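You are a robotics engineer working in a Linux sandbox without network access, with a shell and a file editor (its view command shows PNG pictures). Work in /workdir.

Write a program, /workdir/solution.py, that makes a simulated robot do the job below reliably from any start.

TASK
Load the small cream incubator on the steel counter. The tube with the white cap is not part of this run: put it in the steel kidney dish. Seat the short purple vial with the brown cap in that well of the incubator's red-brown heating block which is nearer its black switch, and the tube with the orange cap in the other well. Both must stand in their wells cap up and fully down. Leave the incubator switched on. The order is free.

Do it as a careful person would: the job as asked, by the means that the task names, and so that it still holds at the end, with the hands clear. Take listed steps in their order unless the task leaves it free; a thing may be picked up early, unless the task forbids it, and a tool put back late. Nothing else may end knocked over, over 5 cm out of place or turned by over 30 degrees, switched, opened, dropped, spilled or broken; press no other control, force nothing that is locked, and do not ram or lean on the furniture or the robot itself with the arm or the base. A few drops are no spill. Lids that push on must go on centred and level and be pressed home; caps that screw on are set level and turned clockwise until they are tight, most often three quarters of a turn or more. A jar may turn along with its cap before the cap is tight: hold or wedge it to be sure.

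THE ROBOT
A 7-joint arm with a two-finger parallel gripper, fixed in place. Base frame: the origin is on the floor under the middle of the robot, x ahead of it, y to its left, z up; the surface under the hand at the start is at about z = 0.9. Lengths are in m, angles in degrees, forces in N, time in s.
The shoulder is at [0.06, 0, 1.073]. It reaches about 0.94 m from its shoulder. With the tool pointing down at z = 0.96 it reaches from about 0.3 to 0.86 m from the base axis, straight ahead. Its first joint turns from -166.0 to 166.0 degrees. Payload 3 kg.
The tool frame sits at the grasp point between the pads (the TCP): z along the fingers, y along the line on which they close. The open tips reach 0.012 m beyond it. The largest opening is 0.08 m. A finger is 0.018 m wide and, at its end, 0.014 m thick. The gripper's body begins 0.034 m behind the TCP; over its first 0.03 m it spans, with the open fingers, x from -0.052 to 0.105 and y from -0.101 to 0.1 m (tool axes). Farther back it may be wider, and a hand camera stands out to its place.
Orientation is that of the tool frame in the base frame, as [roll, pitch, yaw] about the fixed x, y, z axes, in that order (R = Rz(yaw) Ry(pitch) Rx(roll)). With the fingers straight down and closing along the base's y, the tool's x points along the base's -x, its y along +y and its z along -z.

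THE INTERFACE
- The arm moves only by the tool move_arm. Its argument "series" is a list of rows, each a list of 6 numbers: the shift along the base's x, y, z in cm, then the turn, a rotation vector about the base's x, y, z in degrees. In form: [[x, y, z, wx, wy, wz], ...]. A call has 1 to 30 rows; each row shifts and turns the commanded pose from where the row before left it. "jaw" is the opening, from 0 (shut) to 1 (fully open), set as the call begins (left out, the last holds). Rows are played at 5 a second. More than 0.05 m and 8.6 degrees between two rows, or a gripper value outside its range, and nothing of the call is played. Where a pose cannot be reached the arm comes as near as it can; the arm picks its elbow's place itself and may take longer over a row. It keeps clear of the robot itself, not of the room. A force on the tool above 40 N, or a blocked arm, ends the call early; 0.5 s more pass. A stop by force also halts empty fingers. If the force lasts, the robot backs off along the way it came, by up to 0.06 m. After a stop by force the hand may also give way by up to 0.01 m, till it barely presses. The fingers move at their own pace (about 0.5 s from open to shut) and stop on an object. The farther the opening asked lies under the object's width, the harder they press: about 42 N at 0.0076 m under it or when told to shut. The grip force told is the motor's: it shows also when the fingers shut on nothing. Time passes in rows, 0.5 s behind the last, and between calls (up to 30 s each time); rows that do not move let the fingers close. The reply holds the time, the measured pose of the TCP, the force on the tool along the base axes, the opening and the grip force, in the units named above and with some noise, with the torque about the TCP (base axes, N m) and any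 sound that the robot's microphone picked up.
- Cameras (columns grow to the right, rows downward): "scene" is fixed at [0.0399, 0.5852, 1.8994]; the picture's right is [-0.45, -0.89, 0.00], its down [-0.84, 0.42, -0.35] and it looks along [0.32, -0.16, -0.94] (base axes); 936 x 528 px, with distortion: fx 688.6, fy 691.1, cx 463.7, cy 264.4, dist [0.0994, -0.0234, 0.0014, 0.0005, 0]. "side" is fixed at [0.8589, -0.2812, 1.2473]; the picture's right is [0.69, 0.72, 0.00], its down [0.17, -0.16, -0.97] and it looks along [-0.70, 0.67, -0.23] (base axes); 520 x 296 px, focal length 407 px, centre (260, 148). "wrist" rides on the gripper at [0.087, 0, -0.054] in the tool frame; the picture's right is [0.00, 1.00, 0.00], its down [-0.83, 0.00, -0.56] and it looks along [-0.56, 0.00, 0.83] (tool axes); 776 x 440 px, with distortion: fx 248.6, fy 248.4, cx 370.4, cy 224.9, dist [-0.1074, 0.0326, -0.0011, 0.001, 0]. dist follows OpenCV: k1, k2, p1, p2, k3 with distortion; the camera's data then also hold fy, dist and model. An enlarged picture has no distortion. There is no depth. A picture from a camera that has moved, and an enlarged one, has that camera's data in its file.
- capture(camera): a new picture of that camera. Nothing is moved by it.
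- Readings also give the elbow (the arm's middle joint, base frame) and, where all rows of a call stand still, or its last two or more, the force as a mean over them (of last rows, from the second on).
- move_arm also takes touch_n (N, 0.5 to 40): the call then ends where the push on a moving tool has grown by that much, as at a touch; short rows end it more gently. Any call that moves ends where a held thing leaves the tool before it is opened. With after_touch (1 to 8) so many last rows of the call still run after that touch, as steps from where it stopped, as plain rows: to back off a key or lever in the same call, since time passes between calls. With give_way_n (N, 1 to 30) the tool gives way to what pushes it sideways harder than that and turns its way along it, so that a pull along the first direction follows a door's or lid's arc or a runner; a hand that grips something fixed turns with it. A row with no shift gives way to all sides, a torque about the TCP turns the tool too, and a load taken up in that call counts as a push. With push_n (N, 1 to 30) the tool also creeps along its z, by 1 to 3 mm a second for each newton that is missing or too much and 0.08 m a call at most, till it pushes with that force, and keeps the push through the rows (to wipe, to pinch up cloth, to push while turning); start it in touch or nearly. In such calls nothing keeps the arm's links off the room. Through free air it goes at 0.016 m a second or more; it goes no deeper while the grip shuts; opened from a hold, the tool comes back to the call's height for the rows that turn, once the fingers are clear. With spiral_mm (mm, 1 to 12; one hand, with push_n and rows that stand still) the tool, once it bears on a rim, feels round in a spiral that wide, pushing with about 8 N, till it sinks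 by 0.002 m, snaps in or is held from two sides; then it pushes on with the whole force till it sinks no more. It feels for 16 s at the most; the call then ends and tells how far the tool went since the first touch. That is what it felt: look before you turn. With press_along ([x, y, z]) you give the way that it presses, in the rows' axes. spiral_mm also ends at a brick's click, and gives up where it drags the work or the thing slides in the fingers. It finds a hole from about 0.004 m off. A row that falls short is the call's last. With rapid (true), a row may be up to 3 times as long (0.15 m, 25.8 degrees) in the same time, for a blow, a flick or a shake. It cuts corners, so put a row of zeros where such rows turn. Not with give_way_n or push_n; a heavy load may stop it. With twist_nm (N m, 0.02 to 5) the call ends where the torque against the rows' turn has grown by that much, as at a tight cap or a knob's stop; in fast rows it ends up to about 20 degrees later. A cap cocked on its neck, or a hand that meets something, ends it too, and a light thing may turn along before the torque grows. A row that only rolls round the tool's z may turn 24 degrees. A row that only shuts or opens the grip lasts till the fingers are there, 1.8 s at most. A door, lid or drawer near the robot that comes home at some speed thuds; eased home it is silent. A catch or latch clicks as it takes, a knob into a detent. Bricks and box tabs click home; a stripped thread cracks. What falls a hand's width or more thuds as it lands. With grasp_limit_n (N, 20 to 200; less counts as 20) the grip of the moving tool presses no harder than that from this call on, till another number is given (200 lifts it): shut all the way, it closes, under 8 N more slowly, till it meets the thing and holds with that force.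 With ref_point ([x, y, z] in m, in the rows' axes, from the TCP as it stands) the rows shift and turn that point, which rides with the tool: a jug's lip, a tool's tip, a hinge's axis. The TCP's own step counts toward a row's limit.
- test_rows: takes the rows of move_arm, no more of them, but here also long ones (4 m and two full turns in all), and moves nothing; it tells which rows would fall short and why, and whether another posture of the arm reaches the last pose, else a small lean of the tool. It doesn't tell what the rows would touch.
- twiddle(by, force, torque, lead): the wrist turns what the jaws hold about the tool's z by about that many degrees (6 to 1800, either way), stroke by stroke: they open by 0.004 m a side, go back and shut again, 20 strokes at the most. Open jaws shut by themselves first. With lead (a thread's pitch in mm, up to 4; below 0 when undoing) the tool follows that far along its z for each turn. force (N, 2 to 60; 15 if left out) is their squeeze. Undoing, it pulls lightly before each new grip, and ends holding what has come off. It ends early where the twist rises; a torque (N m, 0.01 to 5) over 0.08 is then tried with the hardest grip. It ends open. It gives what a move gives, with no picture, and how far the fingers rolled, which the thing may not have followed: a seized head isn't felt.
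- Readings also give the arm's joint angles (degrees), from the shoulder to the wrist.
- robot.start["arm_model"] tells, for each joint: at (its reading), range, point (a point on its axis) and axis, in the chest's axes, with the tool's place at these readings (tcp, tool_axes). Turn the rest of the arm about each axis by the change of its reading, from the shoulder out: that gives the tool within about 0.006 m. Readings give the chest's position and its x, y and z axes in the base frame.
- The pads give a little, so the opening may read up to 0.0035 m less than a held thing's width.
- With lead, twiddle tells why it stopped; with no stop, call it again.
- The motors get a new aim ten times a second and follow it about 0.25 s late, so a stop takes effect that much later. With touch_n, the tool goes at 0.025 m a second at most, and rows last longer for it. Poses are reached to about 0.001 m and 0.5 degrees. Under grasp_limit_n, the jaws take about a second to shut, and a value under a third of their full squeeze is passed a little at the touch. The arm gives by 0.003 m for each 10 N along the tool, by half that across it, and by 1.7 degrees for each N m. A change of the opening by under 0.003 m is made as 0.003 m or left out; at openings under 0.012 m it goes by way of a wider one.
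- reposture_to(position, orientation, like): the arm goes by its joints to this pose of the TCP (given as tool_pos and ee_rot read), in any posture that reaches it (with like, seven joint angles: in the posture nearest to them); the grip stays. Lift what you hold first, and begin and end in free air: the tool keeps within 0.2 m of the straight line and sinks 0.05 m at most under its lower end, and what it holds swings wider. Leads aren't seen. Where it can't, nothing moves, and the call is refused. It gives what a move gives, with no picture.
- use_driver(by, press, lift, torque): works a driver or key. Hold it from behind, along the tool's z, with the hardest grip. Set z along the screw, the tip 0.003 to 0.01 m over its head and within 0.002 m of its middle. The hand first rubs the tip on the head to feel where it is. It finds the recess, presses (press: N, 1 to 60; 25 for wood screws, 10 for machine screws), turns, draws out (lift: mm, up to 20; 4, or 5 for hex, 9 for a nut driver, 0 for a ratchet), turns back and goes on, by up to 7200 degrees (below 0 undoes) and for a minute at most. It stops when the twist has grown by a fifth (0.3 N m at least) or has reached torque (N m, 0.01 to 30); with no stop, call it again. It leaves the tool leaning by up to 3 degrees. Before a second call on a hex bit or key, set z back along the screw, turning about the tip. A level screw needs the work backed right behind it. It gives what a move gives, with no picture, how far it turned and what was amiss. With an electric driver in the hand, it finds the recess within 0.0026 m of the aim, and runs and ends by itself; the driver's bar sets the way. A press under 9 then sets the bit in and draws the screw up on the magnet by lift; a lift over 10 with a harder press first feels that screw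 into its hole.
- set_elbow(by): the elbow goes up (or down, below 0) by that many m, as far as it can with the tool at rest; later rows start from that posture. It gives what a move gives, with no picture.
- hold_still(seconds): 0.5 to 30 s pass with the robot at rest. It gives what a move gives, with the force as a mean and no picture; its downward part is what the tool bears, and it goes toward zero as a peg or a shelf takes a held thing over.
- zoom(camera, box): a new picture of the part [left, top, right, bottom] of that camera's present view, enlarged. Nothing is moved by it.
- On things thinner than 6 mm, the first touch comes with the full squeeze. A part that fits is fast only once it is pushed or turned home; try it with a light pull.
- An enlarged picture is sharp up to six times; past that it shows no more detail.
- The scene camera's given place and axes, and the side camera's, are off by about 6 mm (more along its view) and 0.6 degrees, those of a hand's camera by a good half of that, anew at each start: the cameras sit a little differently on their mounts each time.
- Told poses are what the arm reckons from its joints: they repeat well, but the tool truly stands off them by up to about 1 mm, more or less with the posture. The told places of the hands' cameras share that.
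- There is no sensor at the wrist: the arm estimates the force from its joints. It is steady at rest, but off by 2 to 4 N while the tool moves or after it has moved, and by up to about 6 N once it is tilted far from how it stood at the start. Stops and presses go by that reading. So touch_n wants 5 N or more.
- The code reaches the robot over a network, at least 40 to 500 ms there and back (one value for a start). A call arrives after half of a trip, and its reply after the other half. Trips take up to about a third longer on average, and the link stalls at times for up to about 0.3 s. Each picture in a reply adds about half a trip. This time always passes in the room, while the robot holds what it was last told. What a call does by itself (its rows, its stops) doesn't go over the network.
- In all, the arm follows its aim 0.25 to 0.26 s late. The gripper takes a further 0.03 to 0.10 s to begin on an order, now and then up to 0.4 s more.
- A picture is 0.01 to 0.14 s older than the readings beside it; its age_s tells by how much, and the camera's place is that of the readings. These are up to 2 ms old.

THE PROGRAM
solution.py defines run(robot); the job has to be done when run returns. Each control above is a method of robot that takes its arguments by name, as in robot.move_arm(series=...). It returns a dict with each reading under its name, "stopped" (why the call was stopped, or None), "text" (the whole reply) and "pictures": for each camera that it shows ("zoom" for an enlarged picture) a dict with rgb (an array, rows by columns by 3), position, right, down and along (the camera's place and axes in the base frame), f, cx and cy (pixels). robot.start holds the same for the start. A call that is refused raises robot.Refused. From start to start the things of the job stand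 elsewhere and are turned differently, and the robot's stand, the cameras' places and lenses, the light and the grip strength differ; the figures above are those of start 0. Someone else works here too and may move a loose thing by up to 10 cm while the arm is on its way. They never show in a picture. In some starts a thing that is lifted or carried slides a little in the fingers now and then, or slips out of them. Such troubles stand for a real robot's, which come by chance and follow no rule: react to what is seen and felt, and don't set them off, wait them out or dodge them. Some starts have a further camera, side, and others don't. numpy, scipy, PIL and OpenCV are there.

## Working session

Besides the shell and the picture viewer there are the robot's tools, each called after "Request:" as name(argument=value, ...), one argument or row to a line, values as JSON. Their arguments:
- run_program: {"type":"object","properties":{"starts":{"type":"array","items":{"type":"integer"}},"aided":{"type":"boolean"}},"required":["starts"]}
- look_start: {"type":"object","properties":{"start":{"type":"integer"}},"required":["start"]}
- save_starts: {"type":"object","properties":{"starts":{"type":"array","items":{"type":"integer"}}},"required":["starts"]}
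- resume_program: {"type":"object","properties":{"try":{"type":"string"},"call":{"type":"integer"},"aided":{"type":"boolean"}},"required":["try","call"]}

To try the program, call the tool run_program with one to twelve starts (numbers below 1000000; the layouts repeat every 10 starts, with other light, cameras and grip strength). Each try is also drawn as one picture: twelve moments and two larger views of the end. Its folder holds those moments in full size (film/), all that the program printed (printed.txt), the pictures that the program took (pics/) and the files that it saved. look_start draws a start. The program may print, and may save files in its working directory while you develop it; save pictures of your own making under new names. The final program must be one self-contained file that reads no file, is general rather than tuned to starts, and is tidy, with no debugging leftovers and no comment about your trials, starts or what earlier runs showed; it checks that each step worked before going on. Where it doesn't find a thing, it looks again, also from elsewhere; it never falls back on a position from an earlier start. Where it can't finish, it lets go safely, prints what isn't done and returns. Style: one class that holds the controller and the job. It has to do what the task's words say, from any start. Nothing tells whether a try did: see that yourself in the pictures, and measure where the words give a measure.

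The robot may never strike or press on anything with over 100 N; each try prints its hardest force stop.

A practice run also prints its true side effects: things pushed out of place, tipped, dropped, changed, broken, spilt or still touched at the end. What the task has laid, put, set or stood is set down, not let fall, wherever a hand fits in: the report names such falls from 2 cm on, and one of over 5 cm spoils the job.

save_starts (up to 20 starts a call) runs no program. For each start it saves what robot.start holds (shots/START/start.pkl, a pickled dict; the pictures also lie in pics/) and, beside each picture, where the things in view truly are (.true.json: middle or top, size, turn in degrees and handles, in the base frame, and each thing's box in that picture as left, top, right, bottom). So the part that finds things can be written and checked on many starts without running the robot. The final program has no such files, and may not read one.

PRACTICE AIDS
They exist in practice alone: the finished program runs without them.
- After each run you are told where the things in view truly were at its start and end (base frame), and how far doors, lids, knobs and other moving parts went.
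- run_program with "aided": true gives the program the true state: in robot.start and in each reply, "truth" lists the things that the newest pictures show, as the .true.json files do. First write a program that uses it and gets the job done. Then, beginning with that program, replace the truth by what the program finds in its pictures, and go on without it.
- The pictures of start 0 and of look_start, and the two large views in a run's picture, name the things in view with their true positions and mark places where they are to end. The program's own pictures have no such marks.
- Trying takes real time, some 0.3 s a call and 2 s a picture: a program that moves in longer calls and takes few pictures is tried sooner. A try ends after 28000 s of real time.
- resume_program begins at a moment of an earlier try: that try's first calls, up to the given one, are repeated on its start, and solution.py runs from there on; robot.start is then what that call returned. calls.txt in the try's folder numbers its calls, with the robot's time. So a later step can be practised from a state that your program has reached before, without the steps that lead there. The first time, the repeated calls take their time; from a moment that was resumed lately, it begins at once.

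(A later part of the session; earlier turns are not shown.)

View /workdir/v/a.png

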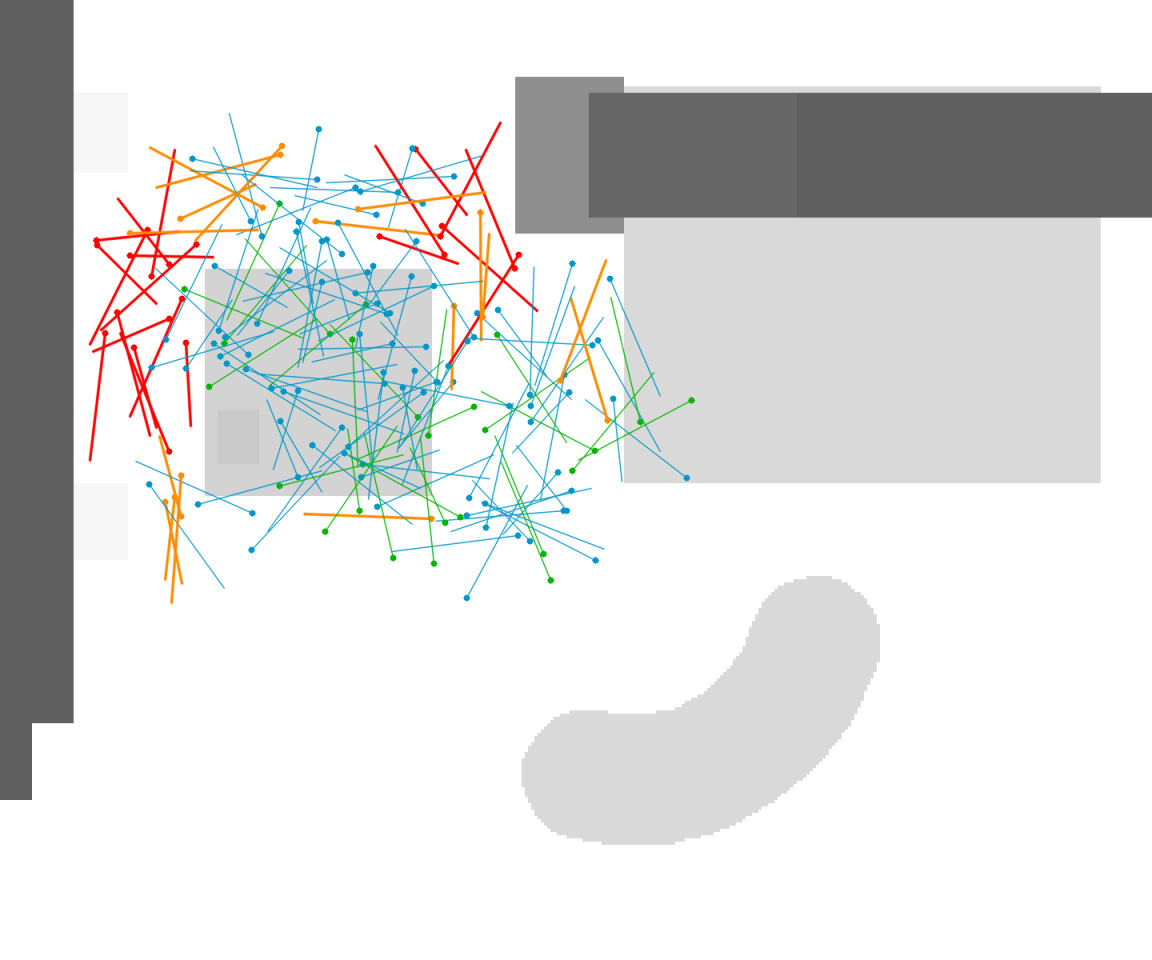

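Request:
run_program(
  starts=[100,101,102,103,104,105,106,107,108,109],
)

```text
start 100: the program ran to its end; ended at 386 s after 258 calls; force stops 0; side effects: none; picture: runs/023_start100/film.png
truly, at the start (base frame, m): counterweight tube middle [0.283, 0.672, 0.956], turned -135.0 degrees; kidney dish middle [0.391, 0.233, 0.921], turned 178.0 degrees; spore test vial middle [0.298, 0.53, 0.926], turned 121.0 degrees; incubator left well top [0.269, 0.694, 0.92], turned -45.0 degrees; cell fluid tube middle [0.141, 0.438, 0.908], turned -45.0 degrees; incubator right well top [0.312, 0.651, 0.92], turned -45.0 degrees; incubator switch middle [0.217, 0.669, 0.953], turned to -12.0 degrees (shut -12.0, open 12.0); autoclave program dial middle [-0.032, 0.654, 1.155], turned to 0.0 degrees (shut 0.0, open 140.0); autoclave start key middle [-0.019, 0.65, 1.065], slid to -0.0 (shut 0.0, open 0.003); autoclave stop key middle [-0.019, 0.65, 1.03], slid to -0.0 (shut 0.0, open 0.003); autoclave lock lever middle [-0.114, 0.704, 1.115], turned to 0.0 degrees (shut 0.0, open 90.0); autoclave switch middle [-0.02, 0.649, 0.971], turned to 12.0 degrees (shut -12.0, open 12.0); spore incubator middle [0.276, 0.658, 0.924], turned -45.0 degrees
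truly, at the end (base frame, m): counterweight tube middle [0.393, 0.25, 0.912], turned -93.0 degrees; kidney dish middle [0.391, 0.234, 0.921], turned 178.0 degrees; spore test vial middle [0.271, 0.694, 0.946], turned 140.0 degrees; incubator left well top [0.269, 0.694, 0.92], turned -45.0 degrees; cell fluid tube middle [0.312, 0.65, 0.96], turned 79.0 degrees; incubator right well top [0.312, 0.651, 0.92], turned -45.0 degrees; incubator switch middle [0.217, 0.67, 0.953], turned to 12.0 degrees (shut -12.0, open 12.0); sealing time slider middle [0.472, 0.642, 1.008], slid to 0.012 (shut 0.0, open 0.024); spore incubator middle [0.276, 0.658, 0.924], turned -45.0 degrees; autoclave program dial middle [-0.032, 0.654, 1.155], turned to 0.0 degrees (shut 0.0, open 140.0); autoclave start key middle [-0.019, 0.65, 1.065], slid to -0.0 (shut 0.0, open 0.003); autoclave stop key middle [-0.019, 0.65, 1.03], slid to -0.0 (shut 0.0, open 0.003); sealer arm middle [0.614, 0.517, 1.048], turned to -24.0 degrees (shut -24.0, open 0.0); autoclave switch middle [-0.02, 0.649, 0.971], turned to 12.0 degrees (shut -12.0, open 12.0); heat sealer middle [0.539, 0.483, 0.95], turned -45.0 degrees; autoclave lock lever middle [-0.114, 0.704, 1.115], turned to 0.0 degrees (shut 0.0, open 90.0)
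truly, parts that move: incubator switch turns from -12 (shut) to 12 (open) degrees: -12 at the start, -12 to 12 on the way, 12 at the end; autoclave program dial turns from 0 (shut) to 140 (open) degrees: 0 at the start, 0 to 0 on the way, 0 at the end; autoclave start key slides from 0 (shut) to 3 (open) mm: -0 at the start, -0 to -0 on the way, -0 at the end; autoclave stop key slides from 0 (shut) to 3 (open) mm: -0 at the start, -0 to -0 on the way, -0 at the end; autoclave lock lever turns from 0 (shut) to 90 (open) degrees: 0 at the start, 0 to 0 on the way, 0 at the end; autoclave switch turns from -12 (shut) to 12 (open) degrees: 12 at the start, 12 to 12 on the way, 12 at the end; sealing time slider slides from 0 (shut) to 24 (open) mm: 12 at the start, 12 to 12 on the way, 12 at the end; sealer arm turns from -24 (shut) to 0 (open) degrees: -24 at the start, -24 to -24 on the way, -24 at the end
Setback: the tube with the orange cap slipped out of the fingers
Setback: the tube with the orange cap slipped out of the fingers
Setback: the tube with the orange cap slipped out of the fingers
Done: putting the tube with the white cap in the dish.
Done: switching the incubator on.
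Done: seating the purple vial.
Done: seating the tube with the orange cap.

start 101: the program ran to its end; ended at 268 s after 213 calls; force stops 0; side effects: none; picture: runs/023_start101/film.png
truly, at the start (base frame, m): counterweight tube middle [0.248, 0.637, 0.956], turned -135.0 degrees; kidney dish middle [0.375, 0.173, 0.921], turned -161.0 degrees; spore test vial middle [0.141, 0.289, 0.926], turned 25.0 degrees; incubator left well top [0.234, 0.658, 0.92], turned -45.0 degrees; cell fluid tube middle [0.106, 0.403, 0.908], turned -45.0 degrees; incubator right well top [0.276, 0.616, 0.92], turned -45.0 degrees; incubator switch middle [0.181, 0.634, 0.953], turned to -12.0 degrees (shut -12.0, open 12.0); autoclave program dial middle [-0.068, 0.618, 1.155], turned to 0.0 degrees (shut 0.0, open 140.0); autoclave start key middle [-0.054, 0.615, 1.065], slid to -0.0 (shut 0.0, open 0.003); autoclave stop key middle [-0.054, 0.615, 1.03], slid to -0.0 (shut 0.0, open 0.003); autoclave lock lever middle [-0.149, 0.668, 1.115], turned to 0.0 degrees (shut 0.0, open 90.0); autoclave switch middle [-0.056, 0.613, 0.971], turned to 12.0 degrees (shut -12.0, open 12.0); spore incubator middle [0.24, 0.622, 0.924], turned -45.0 degrees; autoclave door middle [-0.233, 0.79, 1.09], turned to 0.0 degrees (shut 0.0, open 105.0)
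truly, at the end (base frame, m): counterweight tube middle [0.373, 0.189, 0.912], turned 108.0 degrees; kidney dish middle [0.375, 0.172, 0.921], turned -161.0 degrees; spore test vial middle [0.235, 0.659, 0.946], turned 37.0 degrees; incubator left well top [0.234, 0.658, 0.92], turned -45.0 degrees; cell fluid tube middle [0.277, 0.614, 0.96], turned 169.0 degrees; incubator right well top [0.276, 0.616, 0.92], turned -45.0 degrees; incubator switch middle [0.182, 0.635, 0.953], turned to 12.0 degrees (shut -12.0, open 12.0); sealing time slider middle [0.437, 0.607, 1.008], slid to 0.012 (shut 0.0, open 0.024); spore incubator middle [0.24, 0.622, 0.924], turned -45.0 degrees; autoclave program dial middle [-0.068, 0.618, 1.155], turned to 0.0 degrees (shut 0.0, open 140.0); autoclave start key middle [-0.054, 0.615, 1.065], slid to -0.0 (shut 0.0, open 0.003); autoclave stop key middle [-0.054, 0.615, 1.03], slid to -0.0 (shut 0.0, open 0.003); sealer arm middle [0.579, 0.482, 1.048], turned to -24.0 degrees (shut -24.0, open 0.0); autoclave switch middle [-0.056, 0.613, 0.971], turned to 12.0 degrees (shut -12.0, open 12.0); heat sealer middle [0.504, 0.447, 0.95], turned -45.0 degrees; autoclave lock lever middle [-0.149, 0.668, 1.115], turned to 0.0 degrees (shut 0.0, open 90.0)
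truly, parts that move: incubator switch turns from -12 (shut) to 12 (open) degrees: -12 at the start, -12 to 12 on the way, 12 at the end; autoclave program dial turns from 0 (shut) to 140 (open) degrees: 0 at the start, 0 to 0 on the way, 0 at the end; autoclave start key slides from 0 (shut) to 3 (open) mm: -0 at the start, -0 to -0 on the way, -0 at the end; autoclave stop key slides from 0 (shut) to 3 (open) mm: -0 at the start, -0 to -0 on the way, -0 at the end; autoclave lock lever turns from 0 (shut) to 90 (open) degrees: 0 at the start, 0 to 0 on the way, 0 at the end; autoclave switch turns from -12 (shut) to 12 (open) degrees: 12 at the start, 12 to 12 on the way, 12 at the end; autoclave door turns from 0 (shut) to 105 (open) degrees: 0 at the start, 0 to 0 on the way, 0 at the end; sealing time slider slides from 0 (shut) to 24 (open) mm: 12 at the start, 12 to 12 on the way, 12 at the end
Setback: the purple vial slipped out of the fingers
Done: putting the tube with the white cap in the dish.
Done: switching the incubator on.
Done: seating the purple vial.
Done: seating the tube with the orange cap.

start 102: the program ran to its end; ended at 279 s after 249 calls; force stops 0; side effects: none; picture: runs/023_start102/film.png
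truly, at the start (base frame, m): counterweight tube middle [0.626, 0.375, 0.956], turned -180.0 degrees; kidney dish middle [0.397, 0.074, 0.921], turned -11.0 degrees; spore test vial middle [0.34, 0.197, 0.926], turned 93.0 degrees; incubator left well top [0.631, 0.4, 0.92], turned -90.0 degrees; cell fluid tube middle [0.36, 0.31, 0.908], turned -90.0 degrees; incubator right well top [0.631, 0.34, 0.92], turned -90.0 degrees; incubator switch middle [0.576, 0.42, 0.953], turned to -12.0 degrees (shut -12.0, open 12.0); autoclave program dial middle [0.389, 0.585, 1.155], turned to 0.0 degrees (shut 0.0, open 140.0); autoclave start key middle [0.396, 0.573, 1.065], slid to -0.0 (shut 0.0, open 0.003); autoclave stop key middle [0.396, 0.573, 1.03], slid to -0.0 (shut 0.0, open 0.003); autoclave lock lever middle [0.367, 0.678, 1.115], turned to 0.0 degrees (shut 0.0, open 90.0); autoclave switch middle [0.395, 0.573, 0.971], turned to 12.0 degrees (shut -12.0, open 12.0); autoclave door middle [0.394, 0.823, 1.09], turned to 0.0 degrees (shut 0.0, open 105.0)
truly, at the end (base frame, m): counterweight tube middle [0.397, 0.058, 0.912], turned -101.0 degrees; kidney dish middle [0.397, 0.073, 0.921], turned -11.0 degrees; spore test vial middle [0.632, 0.399, 0.946], turned 132.0 degrees; incubator left well top [0.631, 0.4, 0.92], turned -90.0 degrees; cell fluid tube middle [0.629, 0.338, 0.96], turned -41.0 degrees; incubator right well top [0.631, 0.34, 0.92], turned -90.0 degrees; incubator switch middle [0.577, 0.42, 0.953], turned to 12.0 degrees (shut -12.0, open 12.0); sealing time slider middle [0.738, 0.22, 1.008], slid to 0.012 (shut 0.0, open 0.024); spore incubator middle [0.61, 0.37, 0.924], turned -90.0 degrees; autoclave program dial middle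 [0.389, 0.585, 1.155], turned to 0.0 degrees (shut 0.0, open 140.0); sealer arm middle [0.75, 0.031, 1.048], turned to -24.0 degrees (shut -24.0, open 0.0); autoclave start key middle [0.396, 0.573, 1.065], slid to -0.0 (shut 0.0, open 0.003); autoclave stop key middle [0.396, 0.573, 1.03], slid to -0.0 (shut 0.0, open 0.003); heat sealer middle [0.673, 0.06, 0.95], turned -90.0 degrees; autoclave switch middle [0.395, 0.573, 0.971], turned to 12.0 degrees (shut -12.0, open 12.0)
truly, parts that move: incubator switch turns from -12 (shut) to 12 (open) degrees: -12 at the start, -12 to 12 on the way, 12 at the end; autoclave program dial turns from 0 (shut) to 140 (open) degrees: 0 at the start, 0 to 0 on the way, 0 at the end; autoclave start key slides from 0 (shut) to 3 (open) mm: -0 at the start, -0 to -0 on the way, -0 at the end; autoclave stop key slides from 0 (shut) to 3 (open) mm: -0 at the start, -0 to -0 on the way, -0 at the end; autoclave lock lever turns from 0 (shut) to 90 (open) degrees: 0 at the start, 0 to 0 on the way, 0 at the end; autoclave switch turns from -12 (shut) to 12 (open) degrees: 12 at the start, 12 to 12 on the way, 12 at the end; autoclave door turns from 0 (shut) to 105 (open) degrees: 0 at the start, 0 to 0 on the way, 0 at the end; sealing time slider slides from 0 (shut) to 24 (open) mm: 12 at the start, 12 to 12 on the way, 12 at the end
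Setback: the purple vial slipped out of the fingers
Setback: the tube with the orange cap slipped out of the fingers
Setback: the tube with the orange cap slipped out of the fingers
Done: putting the tube with the white cap in the dish.
Done: switching the incubator on.
Done: seating the purple vial.
Done: seating the tube with the orange cap.

start 103: the program ran to its end; ended at 330 s after 206 calls; force stops 0; side effects: none; picture: runs/023_start103/film.png
truly, at the start (base frame, m): counterweight tube middle [0.726, 0.275, 0.956], turned -180.0 degrees; kidney dish middle [0.44, -0.141, 0.921], turned 88.0 degrees; spore test vial middle [0.416, 0.177, 0.926], turned 39.0 degrees; incubator left well top [0.731, 0.3, 0.92], turned -90.0 degrees; cell fluid tube middle [0.46, 0.21, 0.908], turned -90.0 degrees; incubator right well top [0.731, 0.24, 0.92], turned -90.0 degrees; incubator switch middle [0.676, 0.32, 0.953], turned to -12.0 degrees (shut -12.0, open 12.0); sealer arm middle [0.85, -0.069, 1.048], turned to -24.0 degrees (shut -24.0, open 0.0); dryer door middle [0.628, -0.516, 1.06], turned to 0.0 degrees (shut 0.0, open 105.0); spare needle guide middle [0.546, -0.431, 0.915], turned -80.0 degrees
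truly, at the end (base frame, m): counterweight tube middle [0.457, -0.142, 0.912], turned 178.0 degrees; kidney dish middle [0.442, -0.141, 0.921], turned 88.0 degrees; spore test vial middle [0.732, 0.301, 0.946], turned 58.0 degrees; incubator left well top [0.731, 0.3, 0.92], turned -90.0 degrees; cell fluid tube middle [0.731, 0.24, 0.96], turned 145.0 degrees; incubator right well top [0.731, 0.24, 0.92], turned -90.0 degrees; incubator switch middle [0.678, 0.32, 0.953], turned to 12.0 degrees (shut -12.0, open 12.0); sealing time slider middle [0.838, 0.12, 1.008], slid to 0.012 (shut 0.0, open 0.024); spore incubator middle [0.71, 0.27, 0.924], turned -90.0 degrees; autoclave program dial middle [0.489, 0.485, 1.155], turned to 0.0 degrees (shut 0.0, open 140.0); autoclave start key middle [0.496, 0.473, 1.065], slid to -0.0 (shut 0.0, open 0.003); autoclave stop key middle [0.496, 0.473, 1.03], slid to -0.0 (shut 0.0, open 0.003); sealer arm middle [0.85, -0.069, 1.048], turned to -24.0 degrees (shut -24.0, open 0.0); autoclave switch middle [0.495, 0.473, 0.971], turned to 12.0 degrees (shut -12.0, open 12.0); heat sealer middle [0.773, -0.04, 0.95], turned -90.0 degrees; autoclave lock lever middle [0.467, 0.578, 1.115], turned to 0.0 degrees (shut 0.0, open 90.0)
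truly, parts that move: incubator switch turns from -12 (shut) to 12 (open) degrees: -12 at the start, -12 to 12 on the way, 12 at the end; sealer arm turns from -24 (shut) to 0 (open) degrees: -24 at the start, -24 to -24 on the way, -24 at the end; dryer door turns from 0 (shut) to 105 (open) degrees: 0 at the start, 0 to 0 on the way, 0 at the end; sealing time slider slides from 0 (shut) to 24 (open) mm: 12 at the start, 12 to 12 on the way, 12 at the end; autoclave program dial turns from 0 (shut) to 140 (open) degrees: 0 at the start, 0 to 0 on the way, 0 at the end; autoclave start key slides from 0 (shut) to 3 (open) mm: -0 at the start, -0 to -0 on the way, -0 at the end; autoclave stop key slides from 0 (shut) to 3 (open) mm: -0 at the start, -0 to -0 on the way, -0 at the end; autoclave switch turns from -12 (shut) to 12 (open) degrees: 12 at the start, 12 to 12 on the way, 12 at the end
Done: putting the tube with the white cap in the dish.
Done: switching the incubator on.
Done: seating the purple vial.
Done: seating the tube with the orange cap.

start 104: the program ran to its end; ended at 263 s after 221 calls; force stops 0; side effects: none; picture: runs/023_start104/film.png
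truly, at the start (base frame, m): counterweight tube middle [0.626, 0.375, 0.956], turned -180.0 degrees; kidney dish middle [0.412, 0.133, 0.921], turned -77.0 degrees; spore test vial middle [0.33, 0.365, 0.926], turned 175.0 degrees; incubator left well top [0.631, 0.4, 0.92], turned -90.0 degrees; cell fluid tube middle [0.36, 0.31, 0.908], turned -90.0 degrees; incubator right well top [0.631, 0.34, 0.92], turned -90.0 degrees; incubator switch middle [0.577, 0.42, 0.953], turned to -12.0 degrees (shut -12.0, open 12.0); sealer arm middle [0.75, 0.031, 1.048], turned to -24.0 degrees (shut -24.0, open 0.0)
truly, at the end (base frame, m): counterweight tube middle [0.397, 0.128, 0.912], turned -168.0 degrees; kidney dish middle [0.411, 0.133, 0.921], turned -77.0 degrees; spore test vial middle [0.632, 0.4, 0.946], turned -166.0 degrees; incubator left well top [0.631, 0.4, 0.92], turned -90.0 degrees; cell fluid tube middle [0.631, 0.34, 0.96], turned -26.0 degrees; incubator right well top [0.631, 0.34, 0.92], turned -90.0 degrees; incubator switch middle [0.578, 0.42, 0.953], turned to 12.0 degrees (shut -12.0, open 12.0); sealing time slider middle [0.738, 0.22, 1.008], slid to 0.012 (shut 0.0, open 0.024); spore incubator middle [0.61, 0.37, 0.924], turned -90.0 degrees; autoclave program dial middle [0.389, 0.585, 1.155], turned to 0.0 degrees (shut 0.0, open 140.0); autoclave start key middle [0.397, 0.573, 1.065], slid to -0.0 (shut 0.0, open 0.003); autoclave stop key middle [0.397, 0.573, 1.03], slid to -0.0 (shut 0.0, open 0.003); sealer arm middle [0.75, 0.031, 1.048], turned to -24.0 degrees (shut -24.0, open 0.0); autoclave switch middle [0.395, 0.573, 0.971], turned to 12.0 degrees (shut -12.0, open 12.0); heat sealer middle [0.673, 0.06, 0.95],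 turned -90.0 degrees; autoclave lock lever middle [0.367, 0.678, 1.115], turned to 0.0 degrees (shut 0.0, open 90.0)
truly, parts that move: incubator switch turns from -12 (shut) to 12 (open) degrees: -12 at the start, -12 to 12 on the way, 12 at the end; sealer arm turns from -24 (shut) to 0 (open) degrees: -24 at the start, -24 to -24 on the way, -24 at the end; sealing time slider slides from 0 (shut) to 24 (open) mm: 12 at the start, 12 to 12 on the way, 12 at the end; autoclave program dial turns from 0 (shut) to 140 (open) degrees: 0 at the start, 0 to 0 on the way, 0 at the end; autoclave start key slides from 0 (shut) to 3 (open) mm: -0 at the start, -0 to -0 on the way, -0 at the end; autoclave stop key slides from 0 (shut) to 3 (open) mm: -0 at the start, -0 to -0 on the way, -0 at the end; autoclave switch turns from -12 (shut) to 12 (open) degrees: 12 at the start, 12 to 12 on the way, 12 at the end; indicator drawer slides from 0 (shut) to 460 (open) mm: 0 at the start, 0 to 0 on the way, 0 at the end
Setback: the tube with the orange cap slipped out of the fingers
Setback: the tube with the orange cap is no longer where it was
Done: putting the tube with the white cap in the dish.
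Done: switching the incubator on.
Done: seating the purple vial.
Done: seating the tube with the orange cap.

start 105: the program ran to its end; ended at 276 s after 179 calls; force stops 0; side effects: none; picture: runs/023_start105/film.png
truly, at the start (base frame, m): counterweight tube middle [0.626, 0.325, 0.956], turned -180.0 degrees; kidney dish middle [0.407, -0.06, 0.921], turned 54.0 degrees; spore test vial middle [0.373, 0.353, 0.926], turned 125.0 degrees; incubator left well top [0.631, 0.35, 0.92], turned -90.0 degrees; cell fluid tube middle [0.36, 0.26, 0.908], turned -90.0 degrees; incubator right well top [0.631, 0.29, 0.92], turned -90.0 degrees; incubator switch middle [0.576, 0.37, 0.953], turned to -12.0 degrees (shut -12.0, open 12.0); autoclave program dial middle [0.389, 0.535, 1.155], turned to 0.0 degrees (shut 0.0, open 140.0); autoclave start key middle [0.396, 0.523, 1.065], slid to -0.0 (shut 0.0, open 0.003); autoclave stop key middle [0.396, 0.523, 1.03], slid to -0.0 (shut 0.0, open 0.003); autoclave lock lever middle [0.367, 0.628, 1.115], turned to 0.0 degrees (shut 0.0, open 90.0); autoclave switch middle [0.395, 0.523, 0.971], turned to 12.0 degrees (shut -12.0, open 12.0); spore incubator middle [0.61, 0.32, 0.924], turned -90.0 degrees; sealing time slider middle [0.738, 0.17, 1.008], slid to 0.012 (shut 0.0, open 0.024)
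truly, at the end (base frame, m): counterweight tube middle [0.42, -0.068, 0.912], turned 145.0 degrees; kidney dish middle [0.407, -0.06, 0.921], turned 54.0 degrees; spore test vial middle [0.632, 0.351, 0.946], turned 133.0 degrees; incubator left well top [0.631, 0.35, 0.92], turned -90.0 degrees; cell fluid tube middle [0.631, 0.289, 0.96], turned 130.0 degrees; incubator right well top [0.631, 0.29, 0.92], turned -90.0 degrees; incubator switch middle [0.577, 0.37, 0.953], turned to 12.0 degrees (shut -12.0, open 12.0); sealing time slider middle [0.738, 0.17, 1.008], slid to 0.012 (shut 0.0, open 0.024); spore incubator middle [0.61, 0.32, 0.924], turned -90.0 degrees; autoclave program dial middle [0.389, 0.535, 1.155], turned to 0.0 degrees (shut 0.0, open 140.0); autoclave start key middle [0.396, 0.523, 1.065], slid to -0.0 (shut 0.0, open 0.003); autoclave stop key middle [0.396, 0.523, 1.03], slid to -0.0 (shut 0.0, open 0.003); sealer arm middle [0.75, -0.019, 1.048], turned to -24.0 degrees (shut -24.0, open 0.0); autoclave switch middle [0.395, 0.523, 0.971], turned to 12.0 degrees (shut -12.0, open 12.0); heat sealer middle [0.673, 0.01, 0.95], turned -90.0 degrees; autoclave lock lever middle [0.367, 0.628, 1.115], turned to 0.0 degrees (shut 0.0, open 90.0)
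truly, parts that move: incubator switch turns from -12 (shut) to 12 (open) degrees: -12 at the start, -12 to 12 on the way, 12 at the end; autoclave program dial turns from 0 (shut) to 140 (open) degrees: 0 at the start, 0 to 0 on the way, 0 at the end; autoclave start key slides from 0 (shut) to 3 (open) mm: -0 at the start, -0 to -0 on the way, -0 at the end; autoclave stop key slides from 0 (shut) to 3 (open) mm: -0 at the start, -0 to -0 on the way, -0 at the end; autoclave lock lever turns from 0 (shut) to 90 (open) degrees: 0 at the start, 0 to 0 on the way, 0 at the end; autoclave switch turns from -12 (shut) to 12 (open) degrees: 12 at the start, 12 to 12 on the way, 12 at the end; sealing time slider slides from 0 (shut) to 24 (open) mm: 12 at the start, 12 to 12 on the way, 12 at the end; sealer arm turns from -24 (shut) to 0 (open) degrees: -24 at the start, -24 to -24 on the way, -24 at the end
Done: putting the tube with the white cap in the dish.
Done: switching the incubator on.
Done: seating the purple vial.
Done: seating the tube with the orange cap.

start 106: the program ran to its end; ended at 226 s after 184 calls; force stops 0; side effects: none; picture: runs/023_start106/film.png
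truly, at the start (base frame, m): counterweight tube middle [0.676, 0.325, 0.956], turned -180.0 degrees; kidney dish middle [0.44, 0.073, 0.921], turned -59.0 degrees; spore test vial middle [0.496, 0.303, 0.926], turned -39.0 degrees; incubator left well top [0.681, 0.35, 0.92], turned -90.0 degrees; cell fluid tube middle [0.41, 0.26, 0.908], turned -90.0 degrees; incubator right well top [0.681, 0.29, 0.92], turned -90.0 degrees; incubator switch middle [0.626, 0.37, 0.953], turned to -12.0 degrees (shut -12.0, open 12.0); autoclave program dial middle [0.439, 0.535, 1.155], turned to 0.0 degrees (shut 0.0, open 140.0); autoclave start key middle [0.446, 0.523, 1.065], slid to -0.0 (shut 0.0, open 0.003); autoclave stop key middle [0.446, 0.523, 1.03], slid to -0.0 (shut 0.0, open 0.003); autoclave switch middle [0.445, 0.523, 0.971], turned to 12.0 degrees (shut -12.0, open 12.0); autoclave lock lever middle [0.417, 0.628, 1.115], turned to 0.0 degrees (shut 0.0, open 90.0)
truly, at the end (base frame, m): counterweight tube middle [0.427, 0.064, 0.912], turned -150.0 degrees; kidney dish middle [0.44, 0.072, 0.921], turned -59.0 degrees; spore test vial middle [0.682, 0.35, 0.946], turned -19.0 degrees; incubator left well top [0.681, 0.35, 0.92], turned -90.0 degrees; cell fluid tube middle [0.679, 0.288, 0.96], turned 130.0 degrees; incubator right well top [0.681, 0.29, 0.92], turned -90.0 degrees; incubator switch middle [0.628, 0.37, 0.953], turned to 12.0 degrees (shut -12.0, open 12.0); spore incubator middle [0.66, 0.32, 0.924], turned -90.0 degrees; sealing time slider middle [0.788, 0.17, 1.008], slid to 0.012 (shut 0.0, open 0.024); autoclave program dial middle [0.439, 0.535, 1.155], turned to 0.0 degrees (shut 0.0, open 140.0); autoclave start key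 middle [0.446, 0.523, 1.065], slid to -0.0 (shut 0.0, open 0.003); autoclave stop key middle [0.446, 0.523, 1.03], slid to -0.0 (shut 0.0, open 0.003); sealer arm middle [0.8, -0.019, 1.048], turned to -24.0 degrees (shut -24.0, open 0.0); autoclave switch middle [0.445, 0.523, 0.971], turned to 12.0 degrees (shut -12.0, open 12.0); heat sealer middle [0.723, 0.01, 0.95], turned -90.0 degrees; autoclave lock lever middle [0.417, 0.628, 1.115], turned to 0.0 degrees (shut 0.0, open 90.0)
truly, parts that move: incubator switch turns from -12 (shut) to 12 (open) degrees: -12 at the start, -12 to 12 on the way, 12 at the end; autoclave program dial turns from 0 (shut) to 140 (open) degrees: 0 at the start, 0 to 0 on the way, 0 at the end; autoclave start key slides from 0 (shut) to 3 (open) mm: -0 at the start, -0 to -0 on the way, -0 at the end; autoclave stop key slides from 0 (shut) to 3 (open) mm: -0 at the start, -0 to -0 on the way, -0 at the end; autoclave switch turns from -12 (shut) to 12 (open) degrees: 12 at the start, 12 to 12 on the way, 12 at the end; autoclave lock lever turns from 0 (shut) to 90 (open) degrees: 0 at the start, 0 to 0 on the way, 0 at the end; sealing time slider slides from 0 (shut) to 24 (open) mm: 12 at the start, 12 to 12 on the way, 12 at the end; sealer arm turns from -24 (shut) to 0 (open) degrees: -24 at the start, -24 to -24 on the way, -24 at the end
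Done: putting the tube with the white cap in the dish.
Done: switching the incubator on.
Done: seating the purple vial.
Done: seating the tube with the orange cap.

start 107: the program ran to its end; ended at 226 s after 194 calls; force stops 0; side effects: none; picture: runs/023_start107/film.png
truly, at the start (base frame, m): counterweight tube middle [0.676, 0.325, 0.956], turned -180.0 degrees; kidney dish middle [0.454, 0.093, 0.921], turned 105.0 degrees; spore test vial middle [0.451, 0.36, 0.926], turned 132.0 degrees; incubator left well top [0.681, 0.35, 0.92], turned -90.0 degrees; cell fluid tube middle [0.41, 0.26, 0.908], turned -90.0 degrees; incubator right well top [0.681, 0.29, 0.92], turned -90.0 degrees; incubator switch middle [0.626, 0.37, 0.953], turned to -12.0 degrees (shut -12.0, open 12.0); autoclave program dial middle [0.439, 0.535, 1.155], turned to 0.0 degrees (shut 0.0, open 140.0); autoclave start key middle [0.446, 0.523, 1.065], slid to -0.0 (shut 0.0, open 0.003); autoclave stop key middle [0.446, 0.523, 1.03], slid to -0.0 (shut 0.0, open 0.003); autoclave lock lever middle [0.417, 0.628, 1.115], turned to 0.0 degrees (shut 0.0, open 90.0); autoclave switch middle [0.445, 0.523, 0.971], turned to 12.0 degrees (shut -12.0, open 12.0); spore incubator middle [0.66, 0.32, 0.924], turned -90.0 degrees
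truly, at the end (base frame, m): counterweight tube middle [0.472, 0.098, 0.912], turned -166.0 degrees; kidney dish middle [0.456, 0.093, 0.921], turned 105.0 degrees; spore test vial middle [0.681, 0.351, 0.946], turned 135.0 degrees; incubator left well top [0.681, 0.35, 0.92], turned -90.0 degrees; cell fluid tube middle [0.681, 0.291, 0.96], turned 130.0 degrees; incubator right well top [0.681, 0.29, 0.92], turned -90.0 degrees; incubator switch middle [0.628, 0.37, 0.953], turned to 12.0 degrees (shut -12.0, open 12.0); sealing time slider middle [0.788, 0.17, 1.008], slid to 0.012 (shut 0.0, open 0.024); spore incubator middle [0.66, 0.32, 0.924], turned -90.0 degrees; autoclave program dial middle [0.439, 0.535, 1.155], turned to 0.0 degrees (shut 0.0, open 140.0); autoclave start key middle [0.446, 0.523, 1.065], slid to -0.0 (shut 0.0, open 0.003); autoclave stop key middle [0.446, 0.523, 1.03], slid to -0.0 (shut 0.0, open 0.003); sealer arm middle [0.8, -0.019, 1.048], turned to -24.0 degrees (shut -24.0, open 0.0); autoclave switch middle [0.445, 0.523, 0.971], turned to 12.0 degrees (shut -12.0, open 12.0); heat sealer middle [0.723, 0.01, 0.95], turned -90.0 degrees; autoclave lock lever middle [0.417, 0.628, 1.115], turned to 0.0 degrees (shut 0.0, open 90.0)
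truly, parts that move: incubator switch turns from -12 (shut) to 12 (open) degrees: -12 at the start, -12 to 12 on the way, 12 at the end; autoclave program dial turns from 0 (shut) to 140 (open) degrees: 0 at the start, 0 to 0 on the way, 0 at the end; autoclave start key slides from 0 (shut) to 3 (open) mm: -0 at the start, -0 to -0 on the way, -0 at the end; autoclave stop key slides from 0 (shut) to 3 (open) mm: -0 at the start, -0 to -0 on the way, -0 at the end; autoclave lock lever turns from 0 (shut) to 90 (open) degrees: 0 at the start, 0 to 0 on the way, 0 at the end; autoclave switch turns from -12 (shut) to 12 (open) degrees: 12 at the start, 12 to 12 on the way, 12 at the end; sealing time slider slides from 0 (shut) to 24 (open) mm: 12 at the start, 12 to 12 on the way, 12 at the end; sealer arm turns from -24 (shut) to 0 (open) degrees: -24 at the start, -24 to -24 on the way, -24 at the end
Setback: the purple vial slipped out of the fingers
Done: putting the tube with the white cap in the dish.
Done: switching the incubator on.
Done: seating the purple vial.
Done: seating the tube with the orange cap.

start 108: the program ran to its end; ended at 215 s after 175 calls; force stops 0; side effects: none; picture: runs/023_start108/film.png
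truly, at the start (base frame, m): counterweight tube middle [0.676, 0.325, 0.956], turned -180.0 degrees; kidney dish middle [0.442, 0.066, 0.921], turned 135.0 degrees; spore test vial middle [0.384, 0.385, 0.926], turned 154.0 degrees; incubator left well top [0.681, 0.35, 0.92], turned -90.0 degrees; cell fluid tube middle [0.41, 0.26, 0.908], turned -90.0 degrees; incubator right well top [0.681, 0.29, 0.92], turned -90.0 degrees; incubator switch middle [0.626, 0.37, 0.953], turned to -12.0 degrees (shut -12.0, open 12.0); autoclave program dial middle [0.439, 0.535, 1.155], turned to 0.0 degrees (shut 0.0, open 140.0); autoclave start key middle [0.446, 0.523, 1.065], slid to -0.0 (shut 0.0, open 0.003); autoclave lock lever middle [0.417, 0.628, 1.115], turned to 0.0 degrees (shut 0.0, open 90.0); autoclave stop key middle [0.446, 0.523, 1.03], slid to -0.0 (shut 0.0, open 0.003); autoclave switch middle [0.445, 0.523, 0.971], turned to 12.0 degrees (shut -12.0, open 12.0)
truly, at the end (base frame, m): counterweight tube middle [0.456, 0.077, 0.912], turned -136.0 degrees; kidney dish middle [0.442, 0.066, 0.921], turned 135.0 degrees; spore test vial middle [0.681, 0.35, 0.946], turned 175.0 degrees; incubator left well top [0.68, 0.35, 0.92], turned -90.0 degrees; cell fluid tube middle [0.68, 0.29, 0.96], turned 129.0 degrees; incubator right well top [0.681, 0.29, 0.92], turned -90.0 degrees; incubator switch middle [0.627, 0.37, 0.953], turned to 12.0 degrees (shut -12.0, open 12.0); sealing time slider middle [0.788, 0.17, 1.008], slid to 0.012 (shut 0.0, open 0.024); spore incubator middle [0.66, 0.32, 0.924], turned -90.0 degrees; autoclave program dial middle [0.439, 0.535, 1.155], turned to 0.0 degrees (shut 0.0, open 140.0); autoclave start key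 middle [0.446, 0.523, 1.065], slid to -0.0 (shut 0.0, open 0.003); autoclave stop key middle [0.446, 0.523, 1.03], slid to -0.0 (shut 0.0, open 0.003); sealer arm middle [0.8, -0.019, 1.048], turned to -24.0 degrees (shut -24.0, open 0.0); autoclave switch middle [0.445, 0.523, 0.971], turned to 12.0 degrees (shut -12.0, open 12.0); heat sealer middle [0.723, 0.01, 0.95], turned -90.0 degrees; autoclave lock lever middle [0.417, 0.628, 1.115], turned to 0.0 degrees (shut 0.0, open 90.0)
truly, parts that move: incubator switch turns from -12 (shut) to 12 (open) degrees: -12 at the start, -12 to 12 on the way, 12 at the end; autoclave program dial turns from 0 (shut) to 140 (open) degrees: 0 at the start, 0 to 0 on the way, 0 at the end; autoclave start key slides from 0 (shut) to 3 (open) mm: -0 at the start, -0 to -0 on the way, -0 at the end; autoclave lock lever turns from 0 (shut) to 90 (open) degrees: 0 at the start, 0 to 0 on the way, 0 at the end; autoclave stop key slides from 0 (shut) to 3 (open) mm: -0 at the start, -0 to -0 on the way, -0 at the end; autoclave switch turns from -12 (shut) to 12 (open) degrees: 12 at the start, 12 to 12 on the way, 12 at the end; sealing time slider slides from 0 (shut) to 24 (open) mm: 12 at the start, 12 to 12 on the way, 12 at the end; sealer arm turns from -24 (shut) to 0 (open) degrees: -24 at the start, -24 to -24 on the way, -24 at the end
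Done: putting the tube with the white cap in the dish.
Done: switching the incubator on.
Done: seating the purple vial.
Done: seating the tube with the orange cap.

start 109: the program ran to its end; ended at 283 s after 201 calls; force stops 0; side effects: none; picture: runs/023_start109/film.png
truly, at the start (base frame, m): counterweight tube middle [0.283, 0.743, 0.956], turned -135.0 degrees; kidney dish middle [0.324, 0.383, 0.921], turned 97.0 degrees; spore test vial middle [0.218, 0.615, 0.926], turned -146.0 degrees; incubator left well top [0.269, 0.764, 0.92], turned -45.0 degrees; cell fluid tube middle [0.141, 0.509, 0.908], turned -45.0 degrees; incubator right well top [0.312, 0.722, 0.92], turned -45.0 degrees; incubator switch middle [0.217, 0.74, 0.953], turned to -12.0 degrees (shut -12.0, open 12.0); autoclave program dial middle [-0.033, 0.724, 1.155], turned to 0.0 degrees (shut 0.0, open 140.0); autoclave start key middle [-0.019, 0.721, 1.065], slid to -0.0 (shut 0.0, open 0.003); autoclave stop key middle [-0.019, 0.721, 1.03], slid to -0.0 (shut 0.0, open 0.003); autoclave lock lever middle [-0.114, 0.774, 1.115], turned to 0.0 degrees (shut 0.0, open 90.0); autoclave switch middle [-0.02, 0.72, 0.971], turned to 12.0 degrees (shut -12.0, open 12.0)
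truly, at the end (base frame, m): counterweight tube middle [0.342, 0.385, 0.912], turned -173.0 degrees; kidney dish middle [0.325, 0.383, 0.921], turned 97.0 degrees; spore test vial middle [0.27, 0.765, 0.946], turned 142.0 degrees; incubator left well top [0.269, 0.764, 0.92], turned -45.0 degrees; cell fluid tube middle [0.312, 0.72, 0.96], turned 175.0 degrees; incubator right well top [0.312, 0.722, 0.92], turned -45.0 degrees; incubator switch middle [0.217, 0.741, 0.953], turned to 12.0 degrees (shut -12.0, open 12.0); sealing time slider middle [0.472, 0.713, 1.008], slid to 0.012 (shut 0.0, open 0.024); spore incubator middle [0.276, 0.728, 0.924], turned -45.0 degrees; sealer arm middle [0.614, 0.588, 1.048], turned to -24.0 degrees (shut -24.0, open 0.0); autoclave program dial middle [-0.033, 0.724, 1.155], turned to 0.0 degrees (shut 0.0, open 140.0); heat sealer middle [0.539, 0.553, 0.95], turned -45.0 degrees; autoclave start key middle [-0.019, 0.721, 1.065], slid to -0.0 (shut 0.0, open 0.003); autoclave stop key middle [-0.019, 0.721, 1.03], slid to -0.0 (shut 0.0, open 0.003); autoclave switch middle [-0.02, 0.72, 0.971], turned to 12.0 degrees (shut -12.0, open 12.0); spore incubator cord middle [0.427, 0.903, 0.928]
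truly, parts that move: incubator switch turns from -12 (shut) to 12 (open) degrees: -12 at the start, -12 to 12 on the way, 12 at the end; autoclave program dial turns from 0 (shut) to 140 (open) degrees: 0 at the start, 0 to 0 on the way, 0 at the end; autoclave start key slides from 0 (shut) to 3 (open) mm: -0 at the start, -0 to -0 on the way, -0 at the end; autoclave stop key slides from 0 (shut) to 3 (open) mm: -0 at the start, -0 to -0 on the way, -0 at the end; autoclave lock lever turns from 0 (shut) to 90 (open) degrees: 0 at the start, 0 to 0 on the way, 0 at the end; autoclave switch turns from -12 (shut) to 12 (open) degrees: 12 at the start, 12 to 12 on the way, 12 at the end; autoclave door turns from 0 (shut) to 105 (open) degrees: 0 at the start, 0 to 0 on the way, 0 at the end; sealing time slider slides from 0 (shut) to 24 (open) mm: 12 at the start, 12 to 12 on the way, 12 at the end
Setback: the purple vial slipped out of the fingers
Done: putting the tube with the white cap in the dish.
Done: switching the incubator on.
Done: seating the purple vial.
Done: seating the tube with the orange cap.
```

```bash
cd /workdir && cp solution.py dev/final_023.py && rm -rf src_023 && cp -r src src_023
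```

```text
(no output)
```

View /workdir/runs/023_start100/film.png

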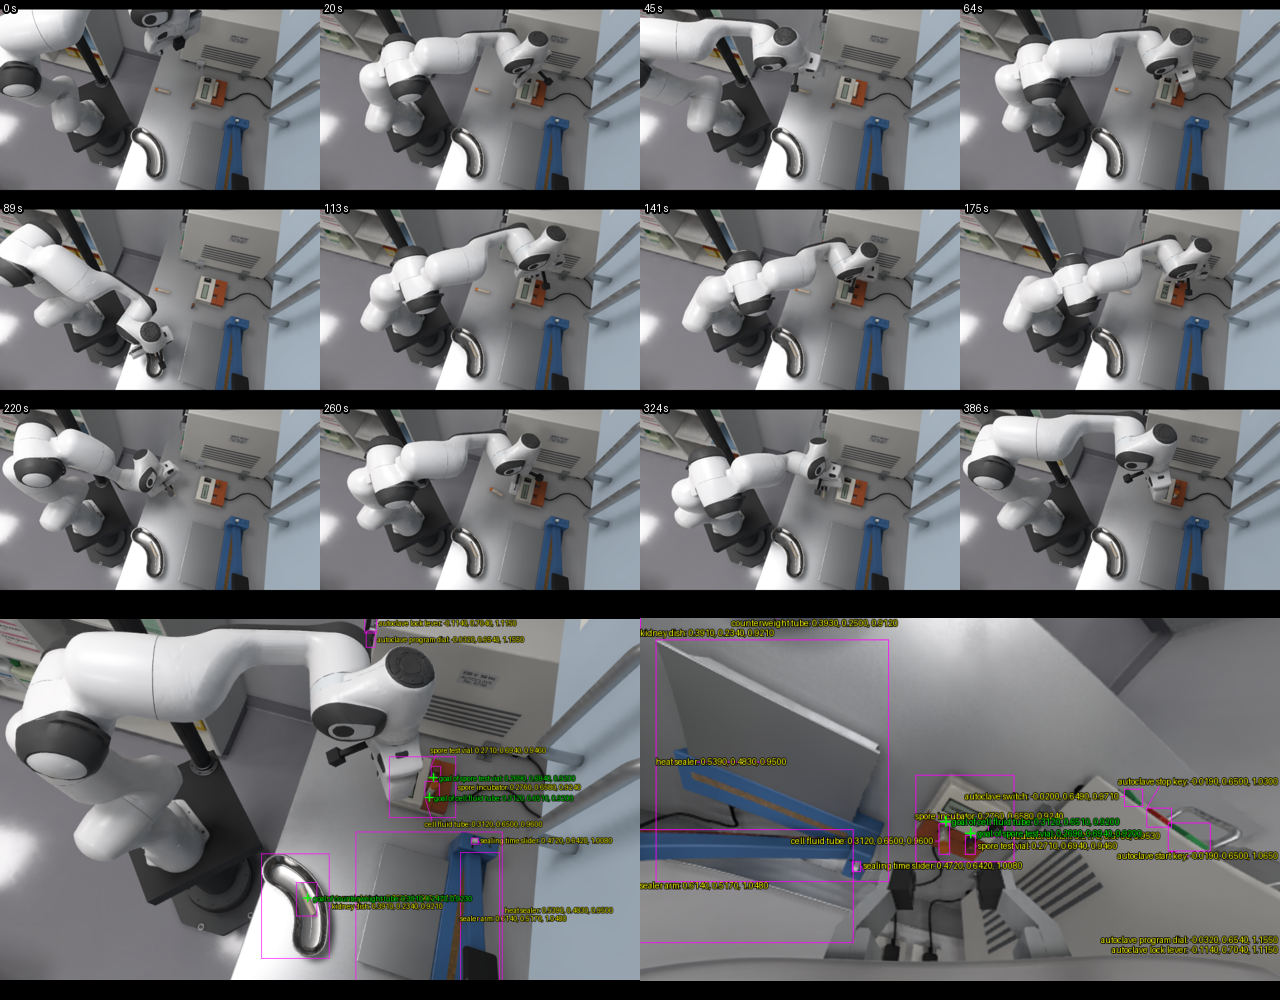

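```bash
cd /workdir && cmp solution.py dev/final_023.py && echo same && wc -l solution.py && grep -n -i -E "open\(|truth|pickle|imwrite|\.save\(|start [0-9]|trial|debug" solution.py | head
```

```text
same
1343 solution.py
458:        trials = steps + spreads * margin / 0.005 * noise.normal(size=(80, 6)) * np.linspace(0, 1.5, 80)[:, None]
459:        scores = odds * rod_score(rod, shifted(rod, seeds, trials, axes), soft, margin, unseen)
460:        best = np.argmax(scores - 0.01 * np.sum((trials / spreads) ** 2, axis=-1), axis=1)
461:        steps, scores = trials[rows, best, None], scores[rows, best]
```

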